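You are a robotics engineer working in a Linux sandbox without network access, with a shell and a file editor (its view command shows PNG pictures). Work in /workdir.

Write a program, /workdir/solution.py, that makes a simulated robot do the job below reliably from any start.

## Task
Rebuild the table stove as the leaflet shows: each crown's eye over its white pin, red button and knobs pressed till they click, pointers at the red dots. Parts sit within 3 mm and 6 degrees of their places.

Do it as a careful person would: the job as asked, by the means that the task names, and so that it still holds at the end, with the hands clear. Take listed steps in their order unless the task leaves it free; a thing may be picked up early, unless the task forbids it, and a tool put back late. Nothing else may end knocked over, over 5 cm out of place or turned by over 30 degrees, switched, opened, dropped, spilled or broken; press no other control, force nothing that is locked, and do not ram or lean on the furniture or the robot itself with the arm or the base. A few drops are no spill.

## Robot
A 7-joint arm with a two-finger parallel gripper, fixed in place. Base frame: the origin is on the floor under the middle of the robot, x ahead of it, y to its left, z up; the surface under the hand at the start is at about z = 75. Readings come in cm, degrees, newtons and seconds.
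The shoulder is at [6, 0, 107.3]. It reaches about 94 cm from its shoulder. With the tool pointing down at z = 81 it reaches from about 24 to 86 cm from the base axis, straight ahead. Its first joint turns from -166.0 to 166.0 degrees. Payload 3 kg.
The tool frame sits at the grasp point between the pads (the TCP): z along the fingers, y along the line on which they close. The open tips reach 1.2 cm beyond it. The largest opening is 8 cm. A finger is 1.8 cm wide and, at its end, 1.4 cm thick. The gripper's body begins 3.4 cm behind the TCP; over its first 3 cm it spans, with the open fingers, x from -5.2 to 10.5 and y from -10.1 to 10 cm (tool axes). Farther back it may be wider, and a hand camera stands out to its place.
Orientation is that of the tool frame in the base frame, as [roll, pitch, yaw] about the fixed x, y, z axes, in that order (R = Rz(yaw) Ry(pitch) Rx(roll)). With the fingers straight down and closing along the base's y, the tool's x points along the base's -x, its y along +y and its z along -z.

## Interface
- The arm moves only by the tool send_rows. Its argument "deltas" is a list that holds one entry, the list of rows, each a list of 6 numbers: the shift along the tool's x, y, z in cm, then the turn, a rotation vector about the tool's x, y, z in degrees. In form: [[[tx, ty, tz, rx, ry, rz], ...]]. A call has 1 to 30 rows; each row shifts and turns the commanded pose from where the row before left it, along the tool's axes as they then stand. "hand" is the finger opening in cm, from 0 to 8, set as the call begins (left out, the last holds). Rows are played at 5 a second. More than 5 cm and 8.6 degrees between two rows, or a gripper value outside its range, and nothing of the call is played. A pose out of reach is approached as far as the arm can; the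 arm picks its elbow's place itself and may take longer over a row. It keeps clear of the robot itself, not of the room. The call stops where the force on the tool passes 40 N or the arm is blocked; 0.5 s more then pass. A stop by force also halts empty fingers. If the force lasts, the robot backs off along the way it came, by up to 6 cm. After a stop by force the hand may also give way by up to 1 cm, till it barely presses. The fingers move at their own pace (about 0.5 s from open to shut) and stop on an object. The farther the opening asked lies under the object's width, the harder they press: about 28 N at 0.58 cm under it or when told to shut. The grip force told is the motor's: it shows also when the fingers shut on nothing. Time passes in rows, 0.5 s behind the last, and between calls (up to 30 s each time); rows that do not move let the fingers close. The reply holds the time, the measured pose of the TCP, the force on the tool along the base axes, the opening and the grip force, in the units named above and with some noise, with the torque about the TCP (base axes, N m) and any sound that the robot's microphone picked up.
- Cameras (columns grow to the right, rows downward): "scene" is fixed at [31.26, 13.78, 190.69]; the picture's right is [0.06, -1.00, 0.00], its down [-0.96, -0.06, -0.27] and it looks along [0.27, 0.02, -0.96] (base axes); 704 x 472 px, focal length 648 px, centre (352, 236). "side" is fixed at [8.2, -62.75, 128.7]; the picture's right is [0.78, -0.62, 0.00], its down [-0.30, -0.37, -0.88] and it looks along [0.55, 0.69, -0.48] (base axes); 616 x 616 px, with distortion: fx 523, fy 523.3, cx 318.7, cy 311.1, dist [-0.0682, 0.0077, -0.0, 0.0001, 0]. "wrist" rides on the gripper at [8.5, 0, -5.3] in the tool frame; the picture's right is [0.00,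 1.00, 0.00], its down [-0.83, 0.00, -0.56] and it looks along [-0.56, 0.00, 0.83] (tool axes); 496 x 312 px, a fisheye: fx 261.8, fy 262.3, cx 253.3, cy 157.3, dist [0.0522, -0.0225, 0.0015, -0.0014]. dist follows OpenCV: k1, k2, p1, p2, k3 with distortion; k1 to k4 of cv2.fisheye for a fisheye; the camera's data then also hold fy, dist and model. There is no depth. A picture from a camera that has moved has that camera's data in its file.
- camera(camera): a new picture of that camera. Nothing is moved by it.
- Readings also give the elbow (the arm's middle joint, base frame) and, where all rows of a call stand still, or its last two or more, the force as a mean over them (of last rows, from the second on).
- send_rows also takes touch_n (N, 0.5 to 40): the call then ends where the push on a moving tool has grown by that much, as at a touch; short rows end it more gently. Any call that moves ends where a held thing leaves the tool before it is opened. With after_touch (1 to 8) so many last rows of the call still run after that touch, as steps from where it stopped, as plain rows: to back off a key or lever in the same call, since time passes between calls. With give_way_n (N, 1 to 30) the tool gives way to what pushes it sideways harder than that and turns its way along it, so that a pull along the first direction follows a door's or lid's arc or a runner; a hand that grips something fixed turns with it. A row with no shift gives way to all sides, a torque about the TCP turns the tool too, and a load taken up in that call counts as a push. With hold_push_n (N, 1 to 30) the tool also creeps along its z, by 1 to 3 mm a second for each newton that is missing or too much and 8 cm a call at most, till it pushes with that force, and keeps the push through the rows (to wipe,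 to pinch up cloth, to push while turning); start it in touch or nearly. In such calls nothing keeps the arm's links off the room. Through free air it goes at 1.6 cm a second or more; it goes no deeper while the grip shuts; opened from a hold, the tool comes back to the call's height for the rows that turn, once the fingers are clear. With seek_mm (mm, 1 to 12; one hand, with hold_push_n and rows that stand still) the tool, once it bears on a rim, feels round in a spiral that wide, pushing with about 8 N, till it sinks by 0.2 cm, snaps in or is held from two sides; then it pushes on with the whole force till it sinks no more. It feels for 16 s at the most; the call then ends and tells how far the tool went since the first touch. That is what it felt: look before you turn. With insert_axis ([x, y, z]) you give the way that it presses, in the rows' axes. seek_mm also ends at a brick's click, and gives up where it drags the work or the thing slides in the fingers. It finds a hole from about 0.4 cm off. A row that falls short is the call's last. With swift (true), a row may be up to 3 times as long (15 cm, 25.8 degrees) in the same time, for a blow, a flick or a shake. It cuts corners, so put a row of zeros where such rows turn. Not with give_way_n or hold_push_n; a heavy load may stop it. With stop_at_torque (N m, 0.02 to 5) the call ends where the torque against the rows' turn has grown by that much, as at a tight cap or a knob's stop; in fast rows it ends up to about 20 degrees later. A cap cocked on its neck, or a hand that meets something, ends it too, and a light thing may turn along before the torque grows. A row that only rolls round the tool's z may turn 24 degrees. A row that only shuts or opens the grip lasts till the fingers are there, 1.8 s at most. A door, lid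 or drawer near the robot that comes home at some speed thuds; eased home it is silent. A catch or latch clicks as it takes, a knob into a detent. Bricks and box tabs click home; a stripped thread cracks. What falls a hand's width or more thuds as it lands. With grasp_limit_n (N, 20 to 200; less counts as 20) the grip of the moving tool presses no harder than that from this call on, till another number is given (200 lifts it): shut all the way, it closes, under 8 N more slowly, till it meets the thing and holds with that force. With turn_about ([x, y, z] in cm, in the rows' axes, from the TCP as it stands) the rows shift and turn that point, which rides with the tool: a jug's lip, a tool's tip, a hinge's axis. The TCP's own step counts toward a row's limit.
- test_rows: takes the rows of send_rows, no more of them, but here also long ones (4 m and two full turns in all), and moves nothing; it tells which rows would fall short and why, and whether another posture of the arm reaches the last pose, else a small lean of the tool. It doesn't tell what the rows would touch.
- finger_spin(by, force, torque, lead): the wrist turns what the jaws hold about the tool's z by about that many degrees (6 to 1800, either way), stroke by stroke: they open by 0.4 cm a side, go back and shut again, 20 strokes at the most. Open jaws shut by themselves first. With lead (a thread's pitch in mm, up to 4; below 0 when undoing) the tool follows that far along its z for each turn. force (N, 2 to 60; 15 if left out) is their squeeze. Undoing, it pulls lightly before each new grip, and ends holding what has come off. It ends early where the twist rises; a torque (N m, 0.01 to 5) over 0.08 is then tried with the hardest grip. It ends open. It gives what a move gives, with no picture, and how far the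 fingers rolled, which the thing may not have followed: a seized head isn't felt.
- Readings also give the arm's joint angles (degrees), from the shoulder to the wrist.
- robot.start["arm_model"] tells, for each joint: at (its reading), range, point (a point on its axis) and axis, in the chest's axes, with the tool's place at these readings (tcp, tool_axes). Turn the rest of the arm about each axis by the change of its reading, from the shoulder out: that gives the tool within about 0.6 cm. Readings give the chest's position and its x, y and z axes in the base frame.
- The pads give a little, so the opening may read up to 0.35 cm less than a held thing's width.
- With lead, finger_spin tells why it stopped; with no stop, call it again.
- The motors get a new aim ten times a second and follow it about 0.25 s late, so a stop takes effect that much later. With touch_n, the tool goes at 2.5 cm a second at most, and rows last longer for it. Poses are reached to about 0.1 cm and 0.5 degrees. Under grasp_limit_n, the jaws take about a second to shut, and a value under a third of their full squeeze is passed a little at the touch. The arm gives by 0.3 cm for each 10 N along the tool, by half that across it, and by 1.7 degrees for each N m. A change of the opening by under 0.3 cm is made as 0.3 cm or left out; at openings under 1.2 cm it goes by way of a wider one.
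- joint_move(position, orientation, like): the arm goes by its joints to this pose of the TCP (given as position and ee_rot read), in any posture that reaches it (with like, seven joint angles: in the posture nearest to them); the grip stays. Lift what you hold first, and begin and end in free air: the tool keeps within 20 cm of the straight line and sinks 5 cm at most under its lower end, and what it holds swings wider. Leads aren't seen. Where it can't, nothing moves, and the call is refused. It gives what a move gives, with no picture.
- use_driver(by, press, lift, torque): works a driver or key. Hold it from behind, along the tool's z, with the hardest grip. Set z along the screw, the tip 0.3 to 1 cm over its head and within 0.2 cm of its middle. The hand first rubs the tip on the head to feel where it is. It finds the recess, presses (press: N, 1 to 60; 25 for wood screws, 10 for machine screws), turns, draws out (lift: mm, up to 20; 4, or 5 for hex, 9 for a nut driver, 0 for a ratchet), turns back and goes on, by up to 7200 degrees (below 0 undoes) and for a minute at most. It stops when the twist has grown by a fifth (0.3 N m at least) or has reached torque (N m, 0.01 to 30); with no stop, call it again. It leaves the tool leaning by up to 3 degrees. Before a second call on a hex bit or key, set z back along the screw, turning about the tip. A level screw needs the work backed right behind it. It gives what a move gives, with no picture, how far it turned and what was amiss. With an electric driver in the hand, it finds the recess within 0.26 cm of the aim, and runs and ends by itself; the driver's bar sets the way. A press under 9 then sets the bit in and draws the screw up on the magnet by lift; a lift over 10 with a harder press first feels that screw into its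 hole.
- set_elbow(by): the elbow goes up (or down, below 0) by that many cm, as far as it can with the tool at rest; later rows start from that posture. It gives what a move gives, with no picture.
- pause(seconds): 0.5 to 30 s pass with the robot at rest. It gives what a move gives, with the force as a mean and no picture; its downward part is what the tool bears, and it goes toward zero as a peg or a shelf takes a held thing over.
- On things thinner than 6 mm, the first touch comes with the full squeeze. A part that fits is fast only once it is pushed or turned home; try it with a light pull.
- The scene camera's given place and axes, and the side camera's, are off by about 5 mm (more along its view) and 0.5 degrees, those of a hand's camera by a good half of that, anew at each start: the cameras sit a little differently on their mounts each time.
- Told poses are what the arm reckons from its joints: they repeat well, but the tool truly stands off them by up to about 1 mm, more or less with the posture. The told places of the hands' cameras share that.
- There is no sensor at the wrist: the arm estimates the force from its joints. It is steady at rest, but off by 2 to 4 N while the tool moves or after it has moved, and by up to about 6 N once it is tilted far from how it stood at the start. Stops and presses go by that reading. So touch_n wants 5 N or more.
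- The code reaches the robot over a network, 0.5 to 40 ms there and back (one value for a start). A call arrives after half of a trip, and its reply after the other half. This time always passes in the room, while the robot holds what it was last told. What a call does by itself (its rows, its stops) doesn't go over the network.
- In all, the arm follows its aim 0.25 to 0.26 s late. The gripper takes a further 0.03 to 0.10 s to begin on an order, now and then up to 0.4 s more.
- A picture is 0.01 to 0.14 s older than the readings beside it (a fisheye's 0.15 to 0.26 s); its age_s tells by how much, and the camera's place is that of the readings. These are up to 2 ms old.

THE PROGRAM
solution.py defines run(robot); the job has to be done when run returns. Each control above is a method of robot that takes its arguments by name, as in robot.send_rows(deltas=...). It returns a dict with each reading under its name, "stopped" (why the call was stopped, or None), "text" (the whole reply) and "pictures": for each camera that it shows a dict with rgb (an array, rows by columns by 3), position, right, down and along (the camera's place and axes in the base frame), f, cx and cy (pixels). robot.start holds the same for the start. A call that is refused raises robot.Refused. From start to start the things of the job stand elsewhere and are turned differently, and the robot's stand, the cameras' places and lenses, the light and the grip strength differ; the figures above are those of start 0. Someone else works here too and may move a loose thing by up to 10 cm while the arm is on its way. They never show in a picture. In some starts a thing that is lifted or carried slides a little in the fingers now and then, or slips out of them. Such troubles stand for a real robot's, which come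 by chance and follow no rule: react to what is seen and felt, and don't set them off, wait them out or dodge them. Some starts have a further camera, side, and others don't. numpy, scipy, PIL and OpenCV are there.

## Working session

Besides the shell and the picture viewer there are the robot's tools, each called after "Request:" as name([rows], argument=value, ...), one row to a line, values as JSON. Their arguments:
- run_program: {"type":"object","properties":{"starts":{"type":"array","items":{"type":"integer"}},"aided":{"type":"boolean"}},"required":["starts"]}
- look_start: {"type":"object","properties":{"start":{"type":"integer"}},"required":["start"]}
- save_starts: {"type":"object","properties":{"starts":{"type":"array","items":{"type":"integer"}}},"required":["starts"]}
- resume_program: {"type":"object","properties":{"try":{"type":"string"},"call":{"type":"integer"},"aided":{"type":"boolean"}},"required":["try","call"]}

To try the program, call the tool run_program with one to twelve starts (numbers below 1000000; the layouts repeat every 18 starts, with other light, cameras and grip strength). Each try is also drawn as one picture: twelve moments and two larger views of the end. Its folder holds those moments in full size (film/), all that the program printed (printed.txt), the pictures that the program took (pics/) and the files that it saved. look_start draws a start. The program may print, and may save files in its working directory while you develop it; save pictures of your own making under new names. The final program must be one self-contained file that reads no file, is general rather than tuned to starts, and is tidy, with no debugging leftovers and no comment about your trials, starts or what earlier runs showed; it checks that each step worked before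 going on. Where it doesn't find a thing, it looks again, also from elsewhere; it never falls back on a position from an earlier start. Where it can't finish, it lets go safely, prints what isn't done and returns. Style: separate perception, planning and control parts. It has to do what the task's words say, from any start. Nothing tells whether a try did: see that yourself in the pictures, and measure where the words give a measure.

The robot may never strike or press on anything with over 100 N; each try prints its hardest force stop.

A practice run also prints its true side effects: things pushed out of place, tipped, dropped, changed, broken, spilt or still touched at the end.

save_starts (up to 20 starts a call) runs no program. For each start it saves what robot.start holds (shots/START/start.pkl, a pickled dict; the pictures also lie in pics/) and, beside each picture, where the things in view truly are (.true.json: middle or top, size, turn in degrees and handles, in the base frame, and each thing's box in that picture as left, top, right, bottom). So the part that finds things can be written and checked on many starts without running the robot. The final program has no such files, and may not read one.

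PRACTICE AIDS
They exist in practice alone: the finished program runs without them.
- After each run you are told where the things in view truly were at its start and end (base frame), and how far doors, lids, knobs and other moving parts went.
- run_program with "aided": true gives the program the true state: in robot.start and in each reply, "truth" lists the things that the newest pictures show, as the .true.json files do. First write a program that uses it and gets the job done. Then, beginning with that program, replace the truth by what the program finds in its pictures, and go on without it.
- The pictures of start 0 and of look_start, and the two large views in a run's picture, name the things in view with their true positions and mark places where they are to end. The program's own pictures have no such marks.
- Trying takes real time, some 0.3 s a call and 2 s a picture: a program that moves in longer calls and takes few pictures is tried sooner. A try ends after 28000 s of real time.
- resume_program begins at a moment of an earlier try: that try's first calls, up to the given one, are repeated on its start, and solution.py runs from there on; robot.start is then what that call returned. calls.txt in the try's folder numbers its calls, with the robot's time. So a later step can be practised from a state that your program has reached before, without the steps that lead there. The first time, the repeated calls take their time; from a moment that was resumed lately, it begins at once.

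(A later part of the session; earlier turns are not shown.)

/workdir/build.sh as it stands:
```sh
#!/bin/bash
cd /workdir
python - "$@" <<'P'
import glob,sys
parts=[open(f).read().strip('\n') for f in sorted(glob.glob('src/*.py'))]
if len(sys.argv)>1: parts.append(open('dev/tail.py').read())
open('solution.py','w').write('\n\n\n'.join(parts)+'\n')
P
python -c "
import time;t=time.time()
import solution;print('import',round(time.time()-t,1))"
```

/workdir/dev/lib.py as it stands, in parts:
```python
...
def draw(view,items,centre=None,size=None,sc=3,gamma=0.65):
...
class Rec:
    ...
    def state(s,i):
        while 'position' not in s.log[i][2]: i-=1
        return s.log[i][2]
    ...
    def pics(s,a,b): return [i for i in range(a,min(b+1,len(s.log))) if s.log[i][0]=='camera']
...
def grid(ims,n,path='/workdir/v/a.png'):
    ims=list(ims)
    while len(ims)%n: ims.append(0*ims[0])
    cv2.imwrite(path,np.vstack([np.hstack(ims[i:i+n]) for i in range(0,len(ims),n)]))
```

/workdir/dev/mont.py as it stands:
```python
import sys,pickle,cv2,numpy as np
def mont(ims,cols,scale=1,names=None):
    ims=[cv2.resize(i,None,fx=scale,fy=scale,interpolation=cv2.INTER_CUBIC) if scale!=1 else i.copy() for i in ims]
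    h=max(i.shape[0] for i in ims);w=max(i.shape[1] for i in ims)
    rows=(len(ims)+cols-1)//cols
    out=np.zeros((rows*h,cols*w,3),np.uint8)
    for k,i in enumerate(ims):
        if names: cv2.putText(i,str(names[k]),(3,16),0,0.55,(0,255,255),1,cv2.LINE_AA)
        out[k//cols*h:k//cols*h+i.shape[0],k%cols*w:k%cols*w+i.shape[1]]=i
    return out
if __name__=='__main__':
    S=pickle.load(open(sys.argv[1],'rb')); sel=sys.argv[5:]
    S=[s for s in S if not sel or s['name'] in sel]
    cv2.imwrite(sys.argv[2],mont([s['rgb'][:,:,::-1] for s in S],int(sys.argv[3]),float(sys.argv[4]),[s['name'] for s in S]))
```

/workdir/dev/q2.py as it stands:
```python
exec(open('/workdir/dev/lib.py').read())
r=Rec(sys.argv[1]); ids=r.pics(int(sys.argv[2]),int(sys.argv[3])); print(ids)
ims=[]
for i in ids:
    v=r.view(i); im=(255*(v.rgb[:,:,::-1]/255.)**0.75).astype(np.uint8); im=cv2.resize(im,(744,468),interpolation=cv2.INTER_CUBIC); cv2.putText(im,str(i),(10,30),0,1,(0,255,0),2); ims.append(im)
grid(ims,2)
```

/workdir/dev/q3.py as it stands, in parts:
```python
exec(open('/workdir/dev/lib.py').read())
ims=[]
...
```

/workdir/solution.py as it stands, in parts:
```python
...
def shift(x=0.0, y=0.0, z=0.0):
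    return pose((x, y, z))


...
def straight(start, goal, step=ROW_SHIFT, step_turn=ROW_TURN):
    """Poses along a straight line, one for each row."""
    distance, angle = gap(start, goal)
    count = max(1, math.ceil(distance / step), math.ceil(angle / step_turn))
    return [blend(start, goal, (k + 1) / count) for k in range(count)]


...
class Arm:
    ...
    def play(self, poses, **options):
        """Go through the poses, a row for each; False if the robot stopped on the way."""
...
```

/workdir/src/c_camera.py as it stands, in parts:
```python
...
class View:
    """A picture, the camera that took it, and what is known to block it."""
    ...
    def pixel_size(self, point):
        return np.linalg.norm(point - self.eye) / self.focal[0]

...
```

Request:
run_program(starts=[1,2,7,15], aided=true)

```text
start 1: the program ran to its end; ended at 70 s after 38 calls; force stops 0; side effects: stove support small is still touched; picture: runs/011_start1/film.png
truly, at the start (base frame, cm): cream table stove middle [62.7, 21.0, 80.0], turned -90.0 degrees; steel drip ring middle [56.5, 56.0, 76.9], turned -90.0 degrees; large brass crown middle [77.4, 44.4, 77.2], turned -115.0 degrees; large black burner lid middle [68.2, 44.6, 76.9], turned -90.0 degrees; round pan support middle [73.5, 56.2, 78.5], turned -100.0 degrees; steel drip ring middle [54.5, -20.1, 76.9], turned 172.0 degrees; small brass crown middle [77.4, -2.4, 77.2], turned -65.0 degrees; small black burner lid middle [68.2, -2.6, 76.9], turned -90.0 degrees; round pan support middle [78.3, -17.0, 78.0], turned 7.0 degrees; black stove knob middle [60.5, 44.6, 77.4], turned -60.0 degrees; black stove knob middle [58.4, -10.0, 77.4], turned 100.0 degrees; red spark button middle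 [55.4, -5.6, 77.1], turned -168.0 degrees; grey stove board middle [65.7, 21.0, 75.6], turned -90.0 degrees
truly, at the end (base frame, cm): cream table stove middle [62.7, 21.0, 80.0], turned -90.0 degrees; steel drip ring middle [56.5, 56.0, 76.9], turned -90.0 degrees; large brass crown middle [77.4, 44.4, 77.2], turned -115.0 degrees; large black burner lid middle [68.2, 44.6, 76.9], turned -90.0 degrees; round pan support middle [73.5, 56.2, 78.5], turned -100.0 degrees; steel drip ring middle [54.5, -20.1, 76.9], turned 172.0 degrees; small brass crown middle [77.4, -2.4, 77.2], turned -65.0 degrees; small black burner lid middle [68.2, -2.6, 76.9], turned -90.0 degrees; round pan support middle [78.3, -17.0, 78.0], turned 7.0 degrees; black stove knob middle [60.5, 44.6, 77.4], turned -60.0 degrees; black stove knob middle [58.4, -10.0, 77.4], turned 100.0 degrees; red spark button middle [55.4, -5.6, 77.1], turned -168.0 degrees; yellow napkin middle [90.8, -20.0, 76.5], its own corners [[95.8, -30.0, 75.1], [101.5, -14.7, 75.1], [90.4, -12.0, 75.5], [97.6, -27.3, 75.1]], 29% lying open; grey stove board middle [65.7, 21.0, 75.6], turned -90.0 degrees; table stove leaflet middle [93.5, 21.0, 88.3], turned -90.0 degrees
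#38 t70 >>> held 0.66 (78.16 -16.83 75.72 yaw 97.1 lean 5.3) board (65.63 20.88 76.19 yaw -89.7 lean 0.0) tool (73.29 -13.16 80.24 yaw 115.6 lean 174.8) ['scene', 'wrist', 'side']

start 2: the program ran to its end; ended at 74 s after 39 calls; force stops 0; side effects: stove support small is still touched; picture: runs/011_start2/film.png
truly, at the start (base frame, cm): cream table stove middle [67.7, 16.0, 80.0], turned -90.0 degrees; steel drip ring middle [61.5, 51.0, 76.9], turned -90.0 degrees; large brass crown middle [82.4, 39.4, 77.2], turned -115.0 degrees; large black burner lid middle [73.2, 39.6, 76.9], turned -90.0 degrees; round pan support middle [78.5, 51.2, 78.5], turned -100.0 degrees; steel drip ring middle [52.6, -18.4, 76.7], turned 143.0 degrees; small brass crown middle [81.7, -9.8, 77.2], turned 61.0 degrees; small black burner lid middle [73.2, -7.6, 76.9], turned -90.0 degrees; round pan support middle [83.8, -24.5, 78.0], turned 14.0 degrees; black stove knob middle [65.5, 39.6, 77.4], turned -60.0 degrees; black stove knob middle [65.5, -7.6, 77.4], turned -120.0 degrees; red spark button middle [63.9, -12.5, 77.1], turned 161.0 degrees
truly, at the end (base frame, cm): cream table stove middle [67.7, 16.0, 80.0], turned -90.0 degrees; steel drip ring middle [61.5, 51.0, 76.9], turned -90.0 degrees; large brass crown middle [82.4, 39.4, 77.2], turned -115.0 degrees; large black burner lid middle [73.2, 39.6, 76.9], turned -90.0 degrees; round pan support middle [78.5, 51.2, 78.5], turned -100.0 degrees; steel drip ring middle [52.6, -18.4, 76.7], turned 143.0 degrees; small brass crown middle [81.7, -9.8, 77.2], turned 61.0 degrees; small black burner lid middle [73.2, -7.6, 76.9], turned -90.0 degrees; round pan support middle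 [83.8, -24.5, 78.0], turned 14.0 degrees; black stove knob middle [65.5, 39.6, 77.4], turned -60.0 degrees; black stove knob middle [65.5, -7.6, 77.4], turned -120.0 degrees; red spark button middle [63.9, -12.5, 77.1], turned 161.0 degrees; yellow napkin middle [96.2, -24.6, 76.7], its own corners [[100.8, -35.0, 75.1], [107.2, -19.0, 75.1], [96.2, -17.2, 75.5], [104.0, -28.9, 75.3]], 29% lying open; grey stove board middle [70.7, 16.0, 75.6], turned -90.0 degrees; table stove leaflet middle [98.5, 16.0, 88.3], turned -90.0 degrees
#39 t74 >>> held 0.68 (83.72 -24.11 75.71 yaw 104.6 lean 7.2) board (70.49 16.08 76.17 yaw -89.8 lean 0.0) tool (78.20 -21.25 80.16 yaw 67.6 lean 172.7) ['scene', 'wrist', 'side']

start 7: the program ran to its end; ended at 103 s after 46 calls; force stops 0; side effects: stove support small is still touched; picture: runs/011_start7/film.png
truly, at the start (base frame, cm): cream table stove middle [55.6, 9.8, 79.5], turned -93.0 degrees; steel drip ring middle [56.5, 46.0, 76.9], turned -90.0 degrees; large brass crown middle [77.4, 34.4, 77.2], turned -115.0 degrees; large black burner lid middle [68.2, 34.6, 76.9], turned -90.0 degrees; round pan support middle [79.6, 50.6, 78.0], turned -122.0 degrees; steel drip ring middle [56.9, -25.7, 76.9], turned 89.0 degrees; small brass crown middle [77.4, -12.4, 77.2], turned -65.0 degrees; small black burner lid middle [68.2, -12.6, 76.9], turned -90.0 degrees; round pan support middle [75.3, -28.6, 78.0], turned -81.0 degrees; black stove knob middle [60.5, 34.6, 77.4], turned -60.0 degrees; black stove knob middle [49.7, -12.6, 77.4], turned 176.0 degrees; red spark button middle [47.5, -20.3, 75.9], turned 180.0 degrees
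truly, at the end (base frame, cm): cream table stove middle [55.6, 9.8, 79.5], turned -93.0 degrees; steel drip ring middle [56.5, 46.0, 76.9], turned -90.0 degrees; large brass crown middle [77.4, 34.4, 77.2], turned -115.0 degrees; large black burner lid middle [68.2, 34.6, 76.9], turned -90.0 degrees; round pan support middle [79.6, 50.6, 78.0], turned -122.0 degrees; steel drip ring middle [56.9, -25.7, 76.9], turned 89.0 degrees; small brass crown middle [77.4, -12.4, 77.2], turned -65.0 degrees; small black burner lid middle [68.2, -12.6, 76.9], turned -90.0 degrees; round pan support middle [75.3, -28.6, 78.0], turned -81.0 degrees; black stove knob middle [60.5, 34.6, 77.4], turned -60.0 degrees; black stove knob middle [49.7, -12.6, 77.4], turned 176.0 degrees; red spark button middle [47.5, -20.3, 75.9], turned 180.0 degrees; yellow napkin middle [91.5, -29.6, 76.6], its own corners [[95.8, -40.1, 75.1], [102.7, -24.7, 75.1], [91.5, -22.1, 75.5], [99.1, -34.6, 75.5]], 29% lying open; grey stove board middle [65.7, 11.0, 75.6], turned -90.0 degrees; table stove leaflet middle [93.5, 11.0, 88.3], turned -90.0 degrees
#46 t103 >>> held 0.67 (75.32 -28.16 75.71 yaw 98.8 lean 7.1) board (65.61 11.18 76.18 yaw -90.1 lean 0.0) tool (70.03 -24.86 80.23 yaw 55.1 lean 172.7) ['scene', 'wrist', 'side']

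start 15: the program ran to its end; ended at 73 s after 38 calls; force stops 0; side effects: stove support small is still touched; picture: runs/011_start15/film.png
truly, at the start (base frame, cm): cream table stove middle [62.7, 21.0, 80.0], turned -90.0 degrees; steel drip ring middle [56.5, 56.0, 76.9], turned -90.0 degrees; large brass crown middle [77.4, 44.4, 77.2], turned -115.0 degrees; large black burner lid middle [68.2, 44.6, 76.9], turned -90.0 degrees; round pan support middle [73.5, 56.2, 78.5], turned -100.0 degrees; steel drip ring middle [48.5, -18.9, 76.6], turned -17.0 degrees; small brass crown middle [77.4, -2.4, 77.2], turned -65.0 degrees; small black burner lid middle [68.2, -2.6, 76.9], turned -90.0 degrees; round pan support middle [77.8, -22.6, 78.0], turned -68.0 degrees; black stove knob middle [60.5, 44.6, 77.4], turned -60.0 degrees; black stove knob middle [61.5, -9.2, 77.4], turned 6.0 degrees; red spark button middle [53.5, -4.9, 77.1], turned -132.0 degrees; grey stove board middle [65.7, 21.0, 75.6], turned -90.0 degrees
truly, at the end (base frame, cm): cream table stove middle [62.7, 21.0, 80.0], turned -90.0 degrees; steel drip ring middle [56.5, 56.0, 76.9], turned -90.0 degrees; large brass crown middle [77.4, 44.4, 77.2], turned -115.0 degrees; large black burner lid middle [68.2, 44.6, 76.9], turned -90.0 degrees; round pan support middle [73.5, 56.2, 78.5], turned -100.0 degrees; steel drip ring middle [48.5, -18.9, 76.6], turned -17.0 degrees; small brass crown middle [77.4, -2.4, 77.2], turned -65.0 degrees; small black burner lid middle [68.2, -2.6, 76.9], turned -90.0 degrees; round pan support middle [77.8, -22.6, 78.0], turned -68.0 degrees; black stove knob middle [60.5, 44.6, 77.4], turned -60.0 degrees; black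 stove knob middle [61.5, -9.2, 77.4], turned 6.0 degrees; red spark button middle [53.5, -4.9, 77.1], turned -132.0 degrees; yellow napkin middle [91.1, -19.9, 76.5], its own corners [[95.7, -30.0, 75.1], [102.5, -14.2, 75.1], [91.6, -11.7, 75.2], [98.3, -25.7, 75.1]], 30% lying open
#38 t73 >>> held 0.69 (77.77 -22.35 75.69 yaw -157.4 lean 6.6) board (65.60 20.94 76.19 yaw -89.8 lean 0.0) tool (75.41 -28.73 79.02 yaw -31.0 lean 173.3) ['scene', 'wrist', 'side']
```

```bash
cd /workdir && tail -3 runs/011_start2/calls.txt; tail -2 runs/011_start1/calls.txt; tail -2 runs/011_start15/calls.txt; cut -c1-600 runs/011_start7/log.txt; cat dev/xbase.py | head -60
```

```text
37 70.2 s send_rows
38 72.7 s send_rows
39 74.2 s send_rows
37 68.1 s send_rows
38 69.6 s send_rows
37 71.3 s send_rows
38 72.8 s send_rows
#20 t37 calibrate 6 views stove (54.55 9.93 81.16 yaw -92.6 lean 3.8) corr [-0.22 -0.07 0.14 | -0.1 0.2 -0.1] rates [0.85, 0.85, 0.79, 0.79, 0.8, 0.84]
#22 t43 take_stock left drip ring (56.46 46.45 75.53 yaw 0.2 lean 4.0); right drip ring (56.92 -25.84 74.98 yaw -0.1 lean 7.1); large crown (76.97 34.83 75.62 yaw -114.9 lean 4.8); small crown (77.26 -12.82 75.46 yaw -61.6 lean 9.8); large lid (68.16 34.73 76.22 yaw -0.0 lean 1.3); small lid (68.18 -12.47 76.21 yaw -0.0 lean 0.4); left pan support (79.52 50.91 75.06 yaw 58.0 lean 6.5); right pan support (75.35 -28.25 75.06 yaw 8.7 lean 7.1); left knob (60.51 34.80 76.23 yaw -56.1 lean 3.9); right knob (49.75 -12.43 76.32 yaw -179.6 lean 2.1); red button (47.41 -20.03 74.94 yaw -0.0 lean 2.5)
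#29 t63   identify 2 views score 0.42 (79.39 50.54 75.65 yaw 148.1 lean 7.2)
#29 t63   fit in find_near score 0.24 change [-0.00 -0.39 -0.30 | 1.1 0.3 -0.3]
#29 t63   identify 2 views score 0.16 (79.91 51.04 78.13 yaw 56.0 lean 15.6)
#29 t63 examine left pan support at [79.7 51.1 77.1] -> False (79.52 50.91 75.06 yaw 58.0 lean 6.5)
#31 t72   fit in survey score 0.88 change [-0.00 0.00 -0.01 | -0.0 0.0 -0.0]
#31 t72 take_stock left drip ring (56.47 46.48 75.45 yaw 0.2 lean 3.6); right drip ring (56.91 -25.69 75.75 yaw -0.1 lean 3.2); large crown (76.90 34.78 75.80 yaw -114.3 lean 4.8); small crown (77.32 -12.82 75.39 yaw -61.4 lean 10.6); large lid (68.16 34.73 76.23 yaw -0.0 lean 1.4); small lid (68.18 -12.47 76.21 yaw -0.0 lean 0.3); left pan support (79.51 50.91 75.07 yaw 58.0 lean 6.5); right pan support (75.36 -28.26 75.03 yaw 8.7 lean 7.0); left knob (60.50 34.80 76.23 yaw -56.6 lean 3.6); right knob (49.74 -12.44 76.28 yaw -179.2 lean 2.1); red button (47.34 -19.97 74.97 yaw 0.0 lean 0.9)
#38 t90   identify 2 views score 0.73 (75.33 -28.18 75.70 yaw 8.8 lean 7.0)
#38 t90   fit in find_near score 0.64 change [0.01 -0.02 -0.50 | 6.0 0.0 -0.1]
#38 t90 examine left pan support at [ 75.4 -28.5  77. ] -> True (75.33 -28.18 75.70 yaw 8.8 lean 7.0)
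#38 t90 plan_grasp left pan support cost 0.0 [4.63 4.63 3.95 | 0.0 0.0 45.0] head 144 lean 7 reach 61.6 bend 48 roll -172
#46 t103 >>> held 0.67 (75.32 -28.16 75.71 yaw 98.8 lean 7.1) board (65.61 11.18 76.18 yaw -90.1 lean 0.0) tool (70.03 -24.86 80.23 yaw 55.1 lean 172.7) ['scene', 'wrist', 'side']
#46 t103 cpu 23
import time, pickle, json
import numpy as np, cv2
from scipy.spatial.transform import Rotation as Rot
def Rof(r): return Rot.from_euler('xyz', r['ee_rot'], degrees=True).as_matrix()
DOWN=np.diag([-1.,1,-1])
def rz(a): return Rot.from_euler('z',a,degrees=True).as_matrix()
def ry(a): return Rot.from_euler('y',a,degrees=True).as_matrix()
def rx(a): return Rot.from_euler('x',a,degrees=True).as_matrix()
class X:
    def __init__(s,robot):
        s.r=robot; s.last=robot.start; s.p=np.array(s.last['position'],float); s.R=Rof(s.last); s.shots=[]
    def rows(s,p,R,step=4.5,turn=8):
        d=np.array(p)-s.p; w=Rot.from_matrix(s.R.T@R).as_rotvec(degrees=True)
        n=int(max(1,np.ceil(np.linalg.norm(d)/step),np.ceil(np.linalg.norm(w)/turn)))
        out=[];Rc=s.R
        for i in range(n):
            out.append([*map(float,Rc.T@d/n),*map(float,w/n)]); Rc=Rc@Rot.from_rotvec(w/n,degrees=True).as_matrix()
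        return out
    def go(s,p,R=None,step=4.5,turn=8,show=True,**k):
        R=s.R if R is None else R
        s.p=np.array(s.last['position'],float); s.R=Rof(s.last)
        rows=s.rows(p,R,step,turn)
        for i in range(0,len(rows),30):
            s.last=s.r.send_rows(deltas=[rows[i:i+30]],**k)
            if s.last['stopped']: break
        if s.last['stopped']:
            s.p=np.array(s.last['position'],float); s.R=Rof(s.last)
        else: s.p=np.array(p,float); s.R=R
        if show: print('go',np.round(p,2),'err',np.round(np.array(s.last['position'])-p,2),np.round(Rot.from_matrix(Rof(s.last)@R.T).as_rotvec(degrees=True),2),s.last['stopped'],s.last['force'],s.last['grip_width'],s.last['finger_force'],{k:v for k,v in s.last.items() if k not in STD})
        return s.last
    def shot(s,name,cam='wrist'):
        r=s.r.camera(camera=cam); p=dict(r['pictures'][cam]); p['name']=name;p['tcp']=r.get('position',s.last['position']);p['ee_rot']=r.get('ee_rot',s.last['ee_rot']); p['truth']=r.get('truth'); s.shots.append(p); return r
    def save(s): pickle.dump(s.shots,open('shots.pkl','wb'))
CAMP=np.array([8.6,0,-5.45]); CAMA=np.array([-0.564,0,0.826])
def viewpose(t,dist,az,tilt):
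    """az: direction camera looks horizontally; tilt>0 makes the view flatter"""
    R=rz(az)@ry(-tilt)@DOWN
    return np.array(t)-R@(CAMP+CAMA*dist),R
def still(x,n=2,**k):
    x.last=x.r.send_rows(deltas=[[[0]*6]*n],**k); return x.last
def yawto(x,az_from,az_to,p,tilt=0):
    n=int(np.ceil(abs(az_to-az_from)/120))
    for i in range(1,n+1): x.go(p,rz(az_from+(az_to-az_from)*i/n)@ry(-tilt)@DOWN,show=False)

STD=('stopped','text','clock','position','ee_rot','force','ft_torque','grip_width','finger_force','joint angles','elbow',"joints allow a turn about the tool's z of",'chest position','chest axes','truth','pictures','mean force')
def near(r,name,p):
    c=[t for t in r['truth'] if name in t['name']]
    if not c: return None
    t=min(c,key=lambda t:np.linalg.norm(np.array(t['centre'])-p)); return t['centre'],t['yaw'],t['tilt'],t['foot_top_z']
```

```bash
cd /workdir && cat > dev/x_res.py <<'E'
_ims=[]
def _arm(robot):
    a=Arm.__new__(Arm); a.robot=robot; a.state=robot.start; a.opening=0; return a
def _nap(robot,tag,cams=('scene','side','wrist')):
    for c in cams:
        r=robot.camera(camera=c)
        for t in r.get('truth',[]):
            if ('napkin' in t['name'] or 'towel' in t['name']) and c==cams[0]: _print(tag,{k:v for k,v in t.items() if k in('name','centre','corners','yaw')} )
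E
cat > dev/x_e.py <<'E'
def _run(robot):
    a=_arm(robot); T0=a.pose
    r=robot.camera(camera='scene'); _print([t for t in r['truth'] if 'napkin' in t['name'] or 'towel' in t['name']])
    _nap(robot,'0')
    for k in range(1,4):
        a.play(straight(a.pose,shift(-2.0*k,0,0.3)@T0,0.3)); _nap(robot,f'{k} {a.state["force"]}')
E
./build.sh dev && cat dev/x_res.py dev/x_e.py >> solution.py
```

```text
import 0.7
```

Request:
resume_program(try="011_start2", call=39, aided=true)

```text
start 2: the program ran to its end; ended at 80 s after 16 calls; force stops 0; side effects: linen napkin was pushed out of place; stove support small is still touched; picture: runs/012_start2/film.png
truly, at the start (base frame, cm): cream table stove middle [67.7, 16.0, 80.0], turned -90.0 degrees; steel drip ring middle [61.5, 51.0, 76.9], turned -90.0 degrees; large brass crown middle [82.4, 39.4, 77.2], turned -115.0 degrees; large black burner lid middle [73.2, 39.6, 76.9], turned -90.0 degrees; round pan support middle [78.5, 51.2, 78.5], turned -100.0 degrees; steel drip ring middle [52.6, -18.4, 76.7], turned 143.0 degrees; small brass crown middle [81.7, -9.8, 77.2], turned 61.0 degrees; small black burner lid middle [73.2, -7.6, 76.9], turned -90.0 degrees; round pan support middle [83.8, -24.5, 78.0], turned 14.0 degrees; black stove knob middle [65.5, 39.6, 77.4], turned -60.0 degrees; black stove knob middle [65.5, -7.6, 77.4], turned -120.0 degrees; red spark button middle [63.9, -12.5, 77.1], turned 161.0 degrees
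truly, at the end (base frame, cm): cream table stove middle [67.7, 16.0, 80.0], turned -90.0 degrees; steel drip ring middle [61.5, 51.0, 76.9], turned -90.0 degrees; large brass crown middle [82.4, 39.4, 77.2], turned -115.0 degrees; large black burner lid middle [73.2, 39.6, 76.9], turned -90.0 degrees; round pan support middle [78.5, 51.2, 78.5], turned -100.0 degrees; steel drip ring middle [52.6, -18.4, 76.7], turned 143.0 degrees; small brass crown middle [81.7, -9.8, 77.2], turned 61.0 degrees; small black burner lid middle [73.2, -7.6, 76.9], turned -90.0 degrees; round pan support middle [77.9, -24.5, 78.3], turned 15.0 degrees; black stove knob middle [65.5, 39.6, 77.4], turned -60.0 degrees; black stove knob middle [65.5, -7.6, 77.4], turned -120.0 degrees; red spark button middle [63.9, -12.5, 77.1], turned 161.0 degrees; yellow napkin middle [90.5, -24.8, 76.8], its own corners [[98.6, -33.8, 75.1], [101.0, -19.4, 75.4], [90.7, -17.5, 75.4], [98.7, -26.8, 76.8]], 29% lying open; grey stove board middle [70.7, 16.0, 75.6], turned -90.0 degrees
[{'name': 'yellow napkin', 'centre': [96.2, -24.6, 76.7], 'corners': [[89.0, -31.2, 75.1], [100.8, -35.0, 75.1], [106.8, -18.1, 76.0], [88.4, -17.8, 75.1]], 'top_z': 80.6, 'own_corners': [[100.8, -35.0, 75.1], [107.2, -19.0, 75.1], [96.2, -17.2, 75.5], [104.0, -28.9, 75.3]], 'lies_open': 0.29}]
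0 {'name': 'yellow napkin', 'centre': [96.2, -24.6, 76.7], 'corners': [[89.0, -31.2, 75.1], [100.8, -35.0, 75.1], [106.8, -18.1, 76.0], [88.4, -17.8, 75.1]]}
1 [0.0, 1.1, -1.1] {'name': 'yellow napkin', 'centre': [94.7, -24.7, 76.7], 'corners': [[88.7, -33.1, 75.1], [101.0, -35.0, 75.1], [105.2, -18.6, 75.4], [87.6, -17.6, 75.1]]}
2 [-1.3, 0.4, -1.4] {'name': 'yellow napkin', 'centre': [92.5, -24.7, 76.7], 'corners': [[84.7, -20.4, 79.9], [88.3, -34.9, 75.3], [100.7, -33.9, 75.1], [102.7, -18.9, 76.4]]}
3 [-0.4, -0.7, -1.4] {'name': 'yellow napkin', 'centre': [90.5, -24.8, 76.8], 'corners': [[86.2, -34.7, 75.2], [98.6, -33.8, 75.1], [101.0, -19.4, 75.4], [85.6, -18.3, 76.3]]}
```

```bash
cd /workdir && export OMP_NUM_THREADS=1 && ls runs/012_start2/pics | head -40; cat > dev/q5.py <<'E'
exec(open('/workdir/dev/lib.py').read())
r=Rec(sys.argv[1]); c=[float(x) for x in sys.argv[2].split(',')]; n=int(sys.argv[3]); cams=sys.argv[4].split(',') if len(sys.argv)>4 else ['scene','side','wrist']
half=float(sys.argv[5]) if len(sys.argv)>5 else 40
ims=[]; S=1800//n
for i in r.pics(0,9999):
    (nm,p),=r.log[i][2]['pictures'].items()
    if nm not in cams: continue
    p=dict(p); p['rgb']=cv2.imdecode(p['rgb'],1); v=View(p)
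    if nm=='wrist':
        im=cv2.resize((255*(v.rgb[:,:,::-1]/255.)**0.8).astype(np.uint8),(S,S*312//496)); im=np.vstack([im,np.zeros((S-im.shape[0],S,3),np.uint8)])
    else: im=cv2.resize(draw(v,[],c,int(half/v.pixel_size(np.array(c))),1,0.8),(S,S),interpolation=cv2.INTER_CUBIC)
    cv2.putText(im,str(i),(5,25),0,0.8,(0,255,0),2); ims.append(im)
grid(ims,n)
E
python dev/q5.py 012 88,-24,77 4 scene,side
```

```text
051_scene.json
051_scene.png
052_scene.json
052_scene.png
053_side.json
053_side.png
054_wrist.json
054_wrist.png
056_scene.json
056_scene.png
057_side.json
057_side.png
058_wrist.json
058_wrist.png
060_scene.json
060_scene.png
061_side.json
061_side.png
062_wrist.json
062_wrist.png
064_scene.json
064_scene.png
065_side.json
065_side.png
066_wrist.json
066_wrist.png
```

View /workdir/v/a.png

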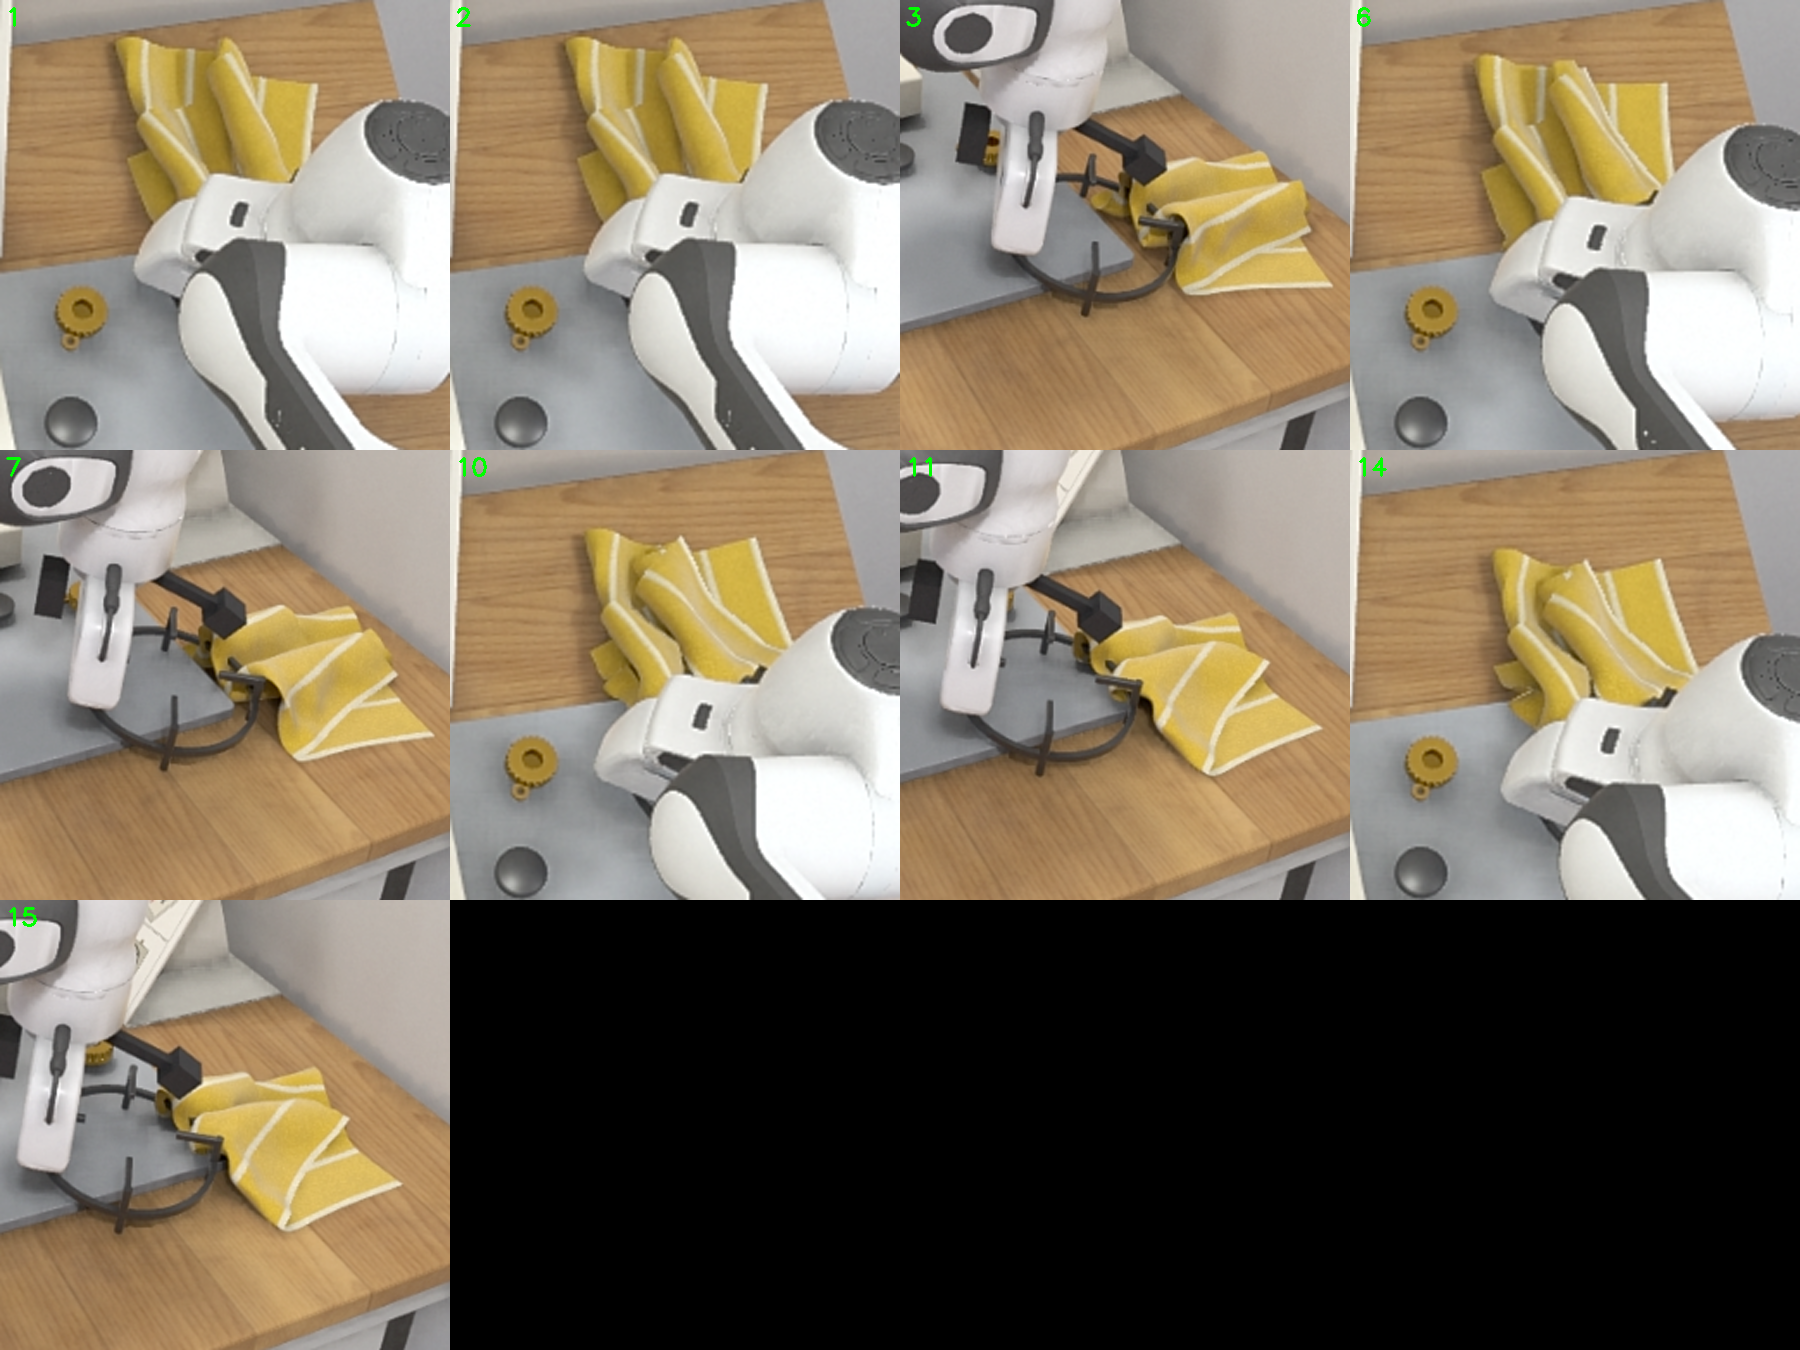

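```bash
cd /workdir && export OMP_NUM_THREADS=1 && python dev/q2.py 010_start2 380 470; sed -n '430,450p' runs/010_start2/calls.txt
```

```text
[387, 397, 400, 410, 420, 429, 450, 453, 457, 465, 469]
430 590.0 s send_rows
431 590.7 s send_rows
432 591.8 s send_rows
433 594.1 s send_rows
434 596.3 s send_rows
435 597.6 s send_rows
436 598.7 s send_rows
437 600.2 s send_rows
438 603.5 s send_rows
439 604.5 s send_rows
440 605.6 s send_rows
441 609.0 s send_rows
442 610.5 s send_rows
443 612.0 s send_rows
444 613.5 s send_rows
445 614.8 s send_rows
446 616.5 s send_rows
447 617.3 s send_rows
448 618.7 s send_rows
449 619.8 s send_rows
450 619.8 s camera
```

View /workdir/v/a.png

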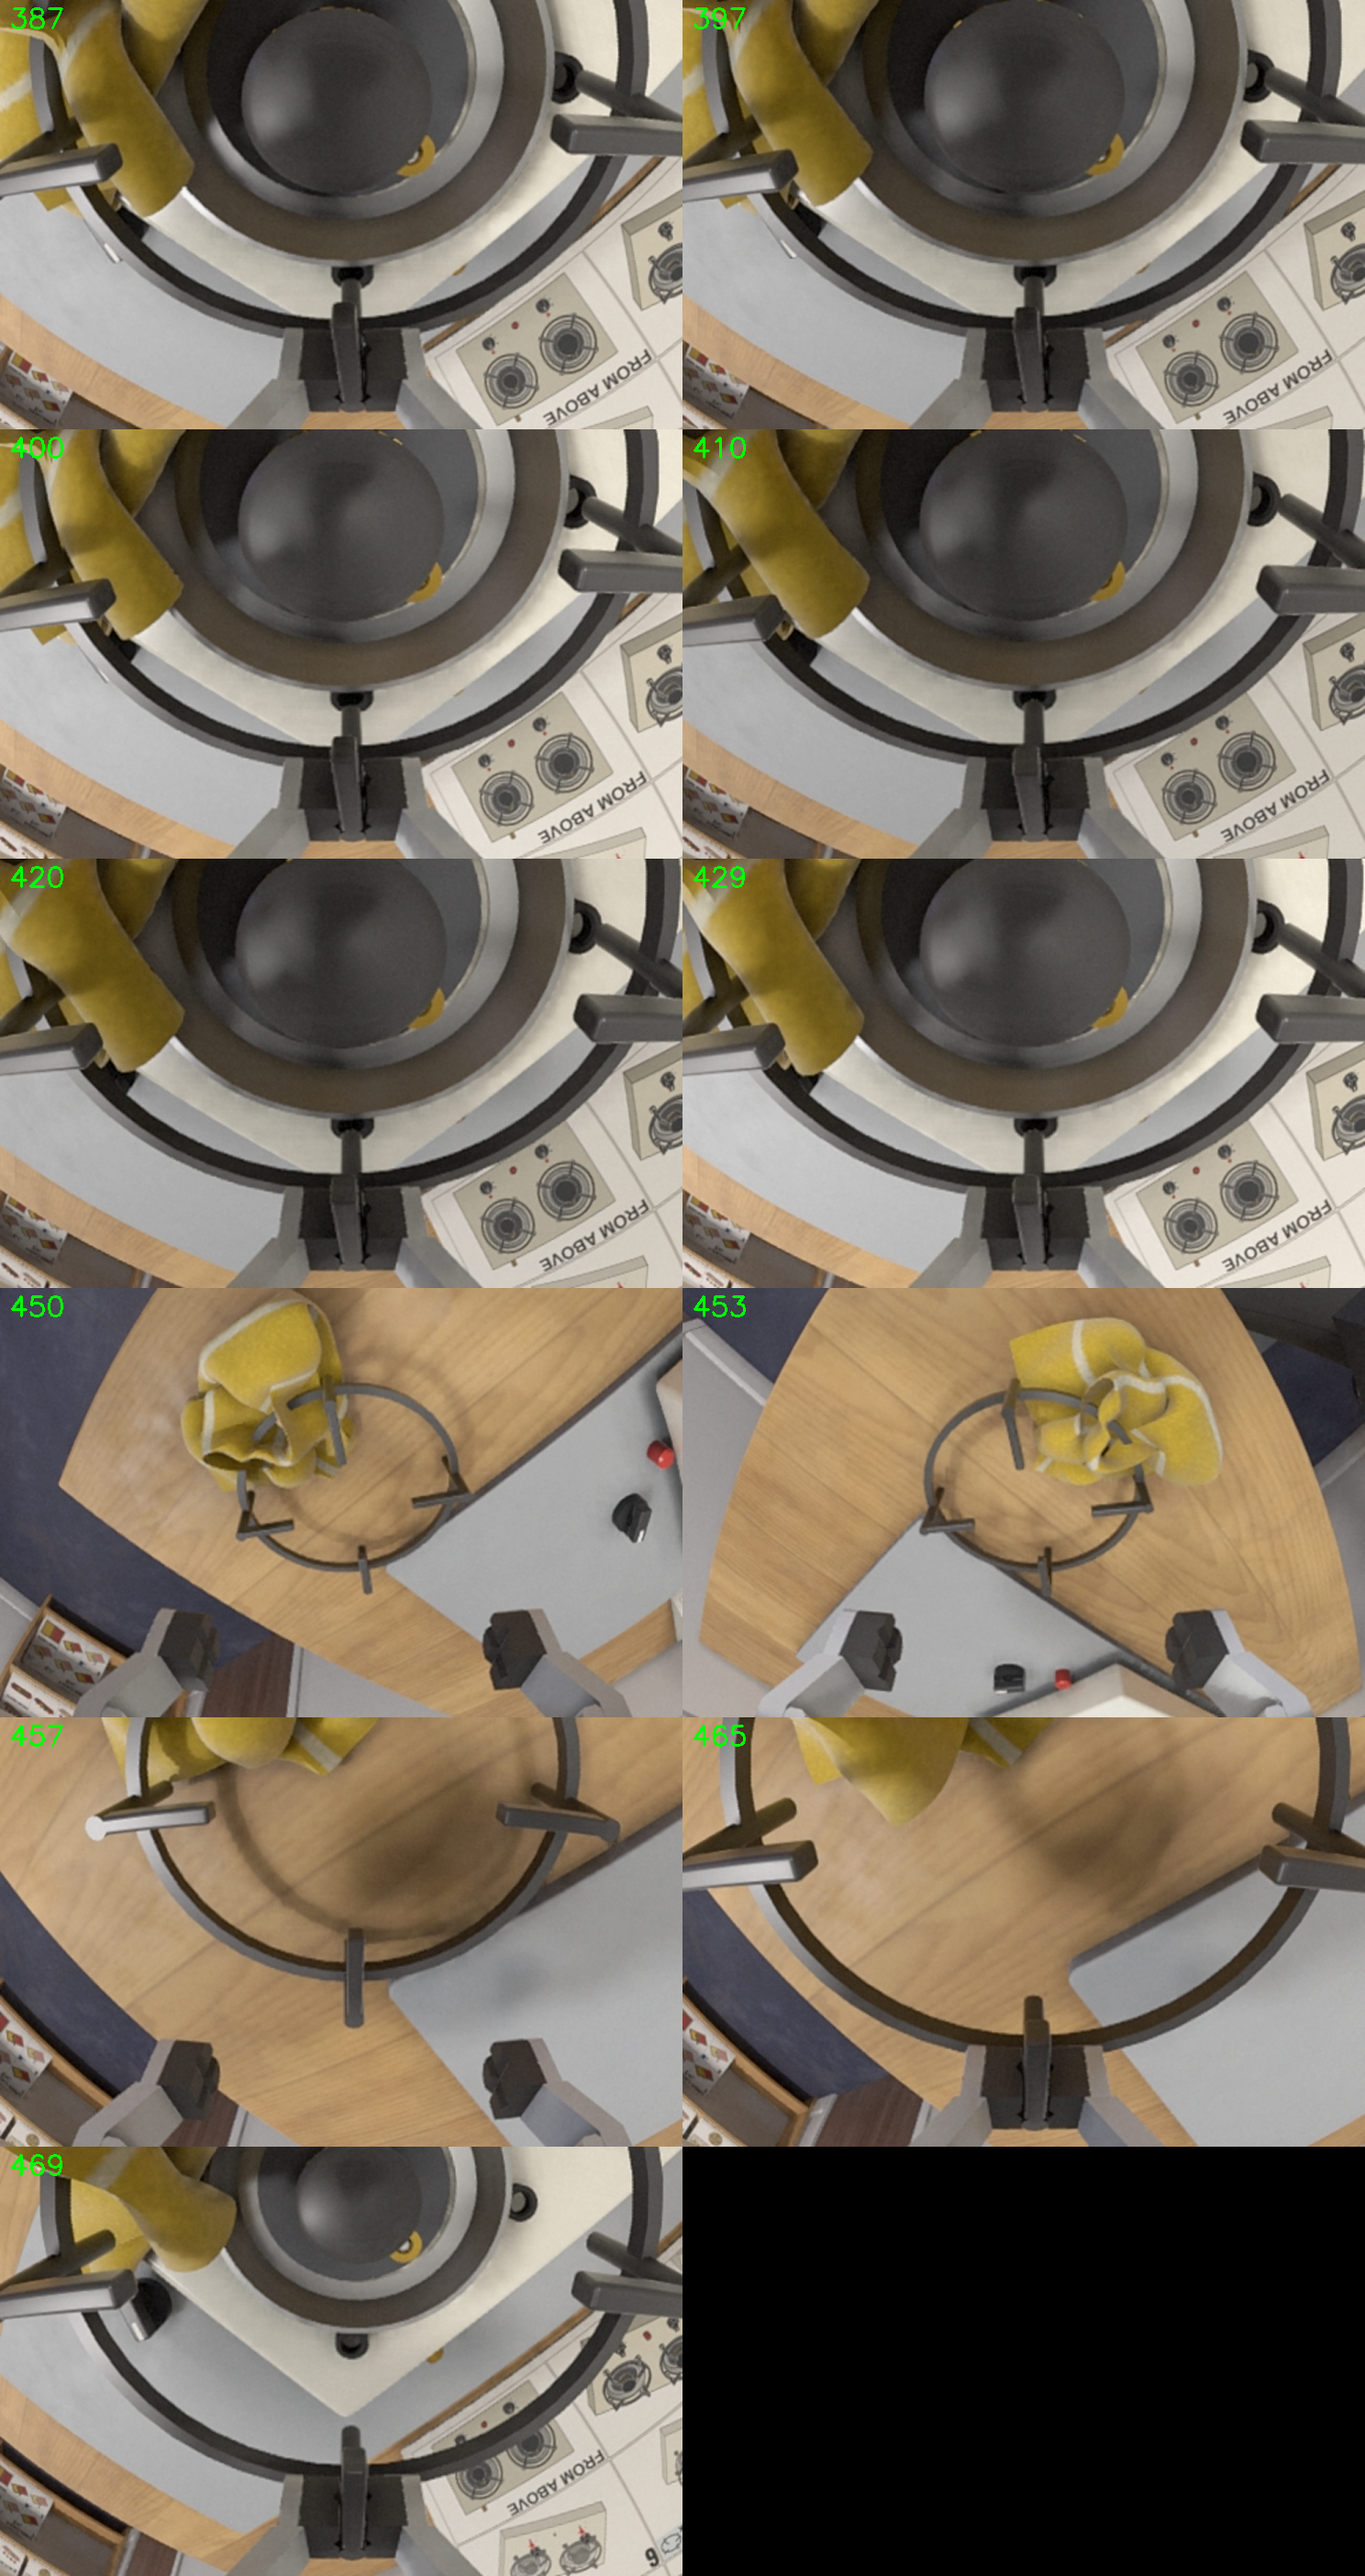

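```bash
cd /workdir && cat > dev/x_e.py <<'E'
def _run(robot):
    a=_arm(robot); T0=a.pose
    a.play(straight(a.pose,shift(0,0,0.5)@T0,0.3))
    T1=a.pose
    for k in range(3):
        a.play([shift(-12,0,1.5)@T1]*2,swift=True); _nap(robot,f'jerk {k} {a.state["force"]} {a.state["stopped"]}',('scene','side'))
        a.play(straight(a.pose,T1,0.8)); _nap(robot,f'back {k} {a.state["force"]}',('scene',))
    a.play(straight(a.pose,shift(-3,0,22)@T0,2)); _nap(robot,'up',('side',)); T2=a.pose
    for k in range(2):
        a.play([shift(0,0,8)@T2,shift(0,0,-6)@T2]*6+[T2],swift=True); _nap(robot,f'shake {a.state["force"]} {a.state["stopped"]}',('side',))
E
./build.sh dev && cat dev/x_res.py dev/x_e.py >> solution.py
```

```text
import 0.5
```

Request:
resume_program(try="011_start2", call=39, aided=true)

```text
start 2: the program ran to its end; ended at 102 s after 22 calls; force stops 0; side effects: linen napkin was pushed out of place; stove support small is still touched; picture: runs/013_start2/film.png
truly, at the start (base frame, cm): cream table stove middle [67.7, 16.0, 80.0], turned -90.0 degrees; steel drip ring middle [61.5, 51.0, 76.9], turned -90.0 degrees; large brass crown middle [82.4, 39.4, 77.2], turned -115.0 degrees; large black burner lid middle [73.2, 39.6, 76.9], turned -90.0 degrees; round pan support middle [78.5, 51.2, 78.5], turned -100.0 degrees; steel drip ring middle [52.6, -18.4, 76.7], turned 143.0 degrees; small brass crown middle [81.7, -9.8, 77.2], turned 61.0 degrees; small black burner lid middle [73.2, -7.6, 76.9], turned -90.0 degrees; round pan support middle [83.8, -24.5, 78.0], turned 14.0 degrees; black stove knob middle [65.5, 39.6, 77.4], turned -60.0 degrees; black stove knob middle [65.5, -7.6, 77.4], turned -120.0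 degrees; red spark button middle [63.9, -12.5, 77.1], turned 161.0 degrees
truly, at the end (base frame, cm): cream table stove middle [67.7, 16.0, 80.0], turned -90.0 degrees; steel drip ring middle [61.5, 51.0, 76.9], turned -90.0 degrees; large brass crown middle [82.4, 39.4, 77.2], turned -115.0 degrees; large black burner lid middle [73.2, 39.6, 76.9], turned -90.0 degrees; round pan support middle [78.5, 51.2, 78.5], turned -100.0 degrees; steel drip ring middle [52.6, -18.4, 76.7], turned 143.0 degrees; small brass crown middle [81.7, -9.8, 77.2], turned 61.0 degrees; small black burner lid middle [73.2, -7.6, 76.9], turned -90.0 degrees; round pan support middle [79.2, -24.0, 97.3], turned 16.0 degrees; black stove knob middle [65.5, 39.6, 77.4], turned -60.0 degrees; black stove knob middle [65.5, -7.6, 77.4], turned -120.0 degrees; red spark button middle [63.9, -12.5, 77.1], turned 161.0 degrees; yellow napkin middle [85.4, -23.8, 86.5], its own corners [[82.3, -28.2, 75.1], [87.3, -18.9, 76.8], [82.8, -20.4, 84.8], [88.1, -22.4, 78.2]], 12% lying open
jerk 0 [-0.2, 0.1, -1.8] None {'name': 'yellow napkin', 'centre': [84.9, -24.6, 77.2], 'corners': [[81.3, -35.5, 75.2], [93.6, -34.1, 75.1], [94.8, -18.4, 75.3], [78.1, -17.8, 76.3]]}
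back 0 [-2.7, -0.3, -0.4] {'name': 'yellow napkin', 'centre': [94.1, -25.3, 76.0], 'corners': [[85.4, -33.6, 75.2], [95.8, -40.8, 75.1], [103.4, -17.3, 75.4], [91.9, -14.1, 75.1]]}
jerk 1 [-1.1, 0.5, -0.6] None {'name': 'yellow napkin', 'centre': [84.3, -25.3, 77.1], 'corners': [[78.2, -35.7, 75.2], [90.5, -38.1, 75.1], [94.4, -17.7, 76.3], [76.9, -18.1, 76.3]]}
back 1 [-3.7, 0.9, -1.7] {'name': 'yellow napkin', 'centre': [93.0, -25.3, 76.1], 'corners': [[83.6, -33.6, 75.6], [92.2, -40.8, 75.1], [103.2, -18.1, 75.7], [90.7, -13.7, 75.1]]}
jerk 2 [-0.9, 0.8, -2.5] None {'name': 'yellow napkin', 'centre': [84.0, -25.5, 76.9], 'corners': [[76.9, -36.0, 75.1], [89.0, -39.6, 75.1], [94.4, -17.6, 76.4], [77.4, -17.7, 77.2]]}
back 2 [-3.2, 1.0, -1.1] {'name': 'yellow napkin', 'centre': [92.7, -25.5, 76.1], 'corners': [[83.2, -33.7, 76.2], [91.0, -41.0, 75.1], [103.5, -19.0, 75.6], [90.6, -13.5, 75.1]]}
up {'name': 'yellow napkin', 'centre': [87.4, -24.2, 91.6], 'corners': [[81.8, -21.3, 96.9], [90.1, -32.4, 88.7], [92.9, -25.9, 88.7], [89.3, -18.5, 90.7]]}
shake [-2.6, 0.3, -0.4] None {'name': 'yellow napkin', 'centre': [85.8, -24.1, 86.9], 'corners': [[81.2, -21.7, 92.0], [83.0, -31.0, 79.4], [88.9, -30.4, 83.2], [89.4, -19.4, 86.5]]}
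shake [-2.4, 0.5, -2.5] None {'name': 'yellow napkin', 'centre': [85.4, -23.8, 86.5], 'corners': [[80.6, -21.4, 92.5], [83.1, -30.0, 78.8], [91.6, -24.6, 84.3], [88.1, -18.5, 79.2]]}
```

```bash
cd /workdir && export OMP_NUM_THREADS=1 && python dev/q5.py 013 86,-24,84 4 scene,side 50
```

```text
(no output)
```

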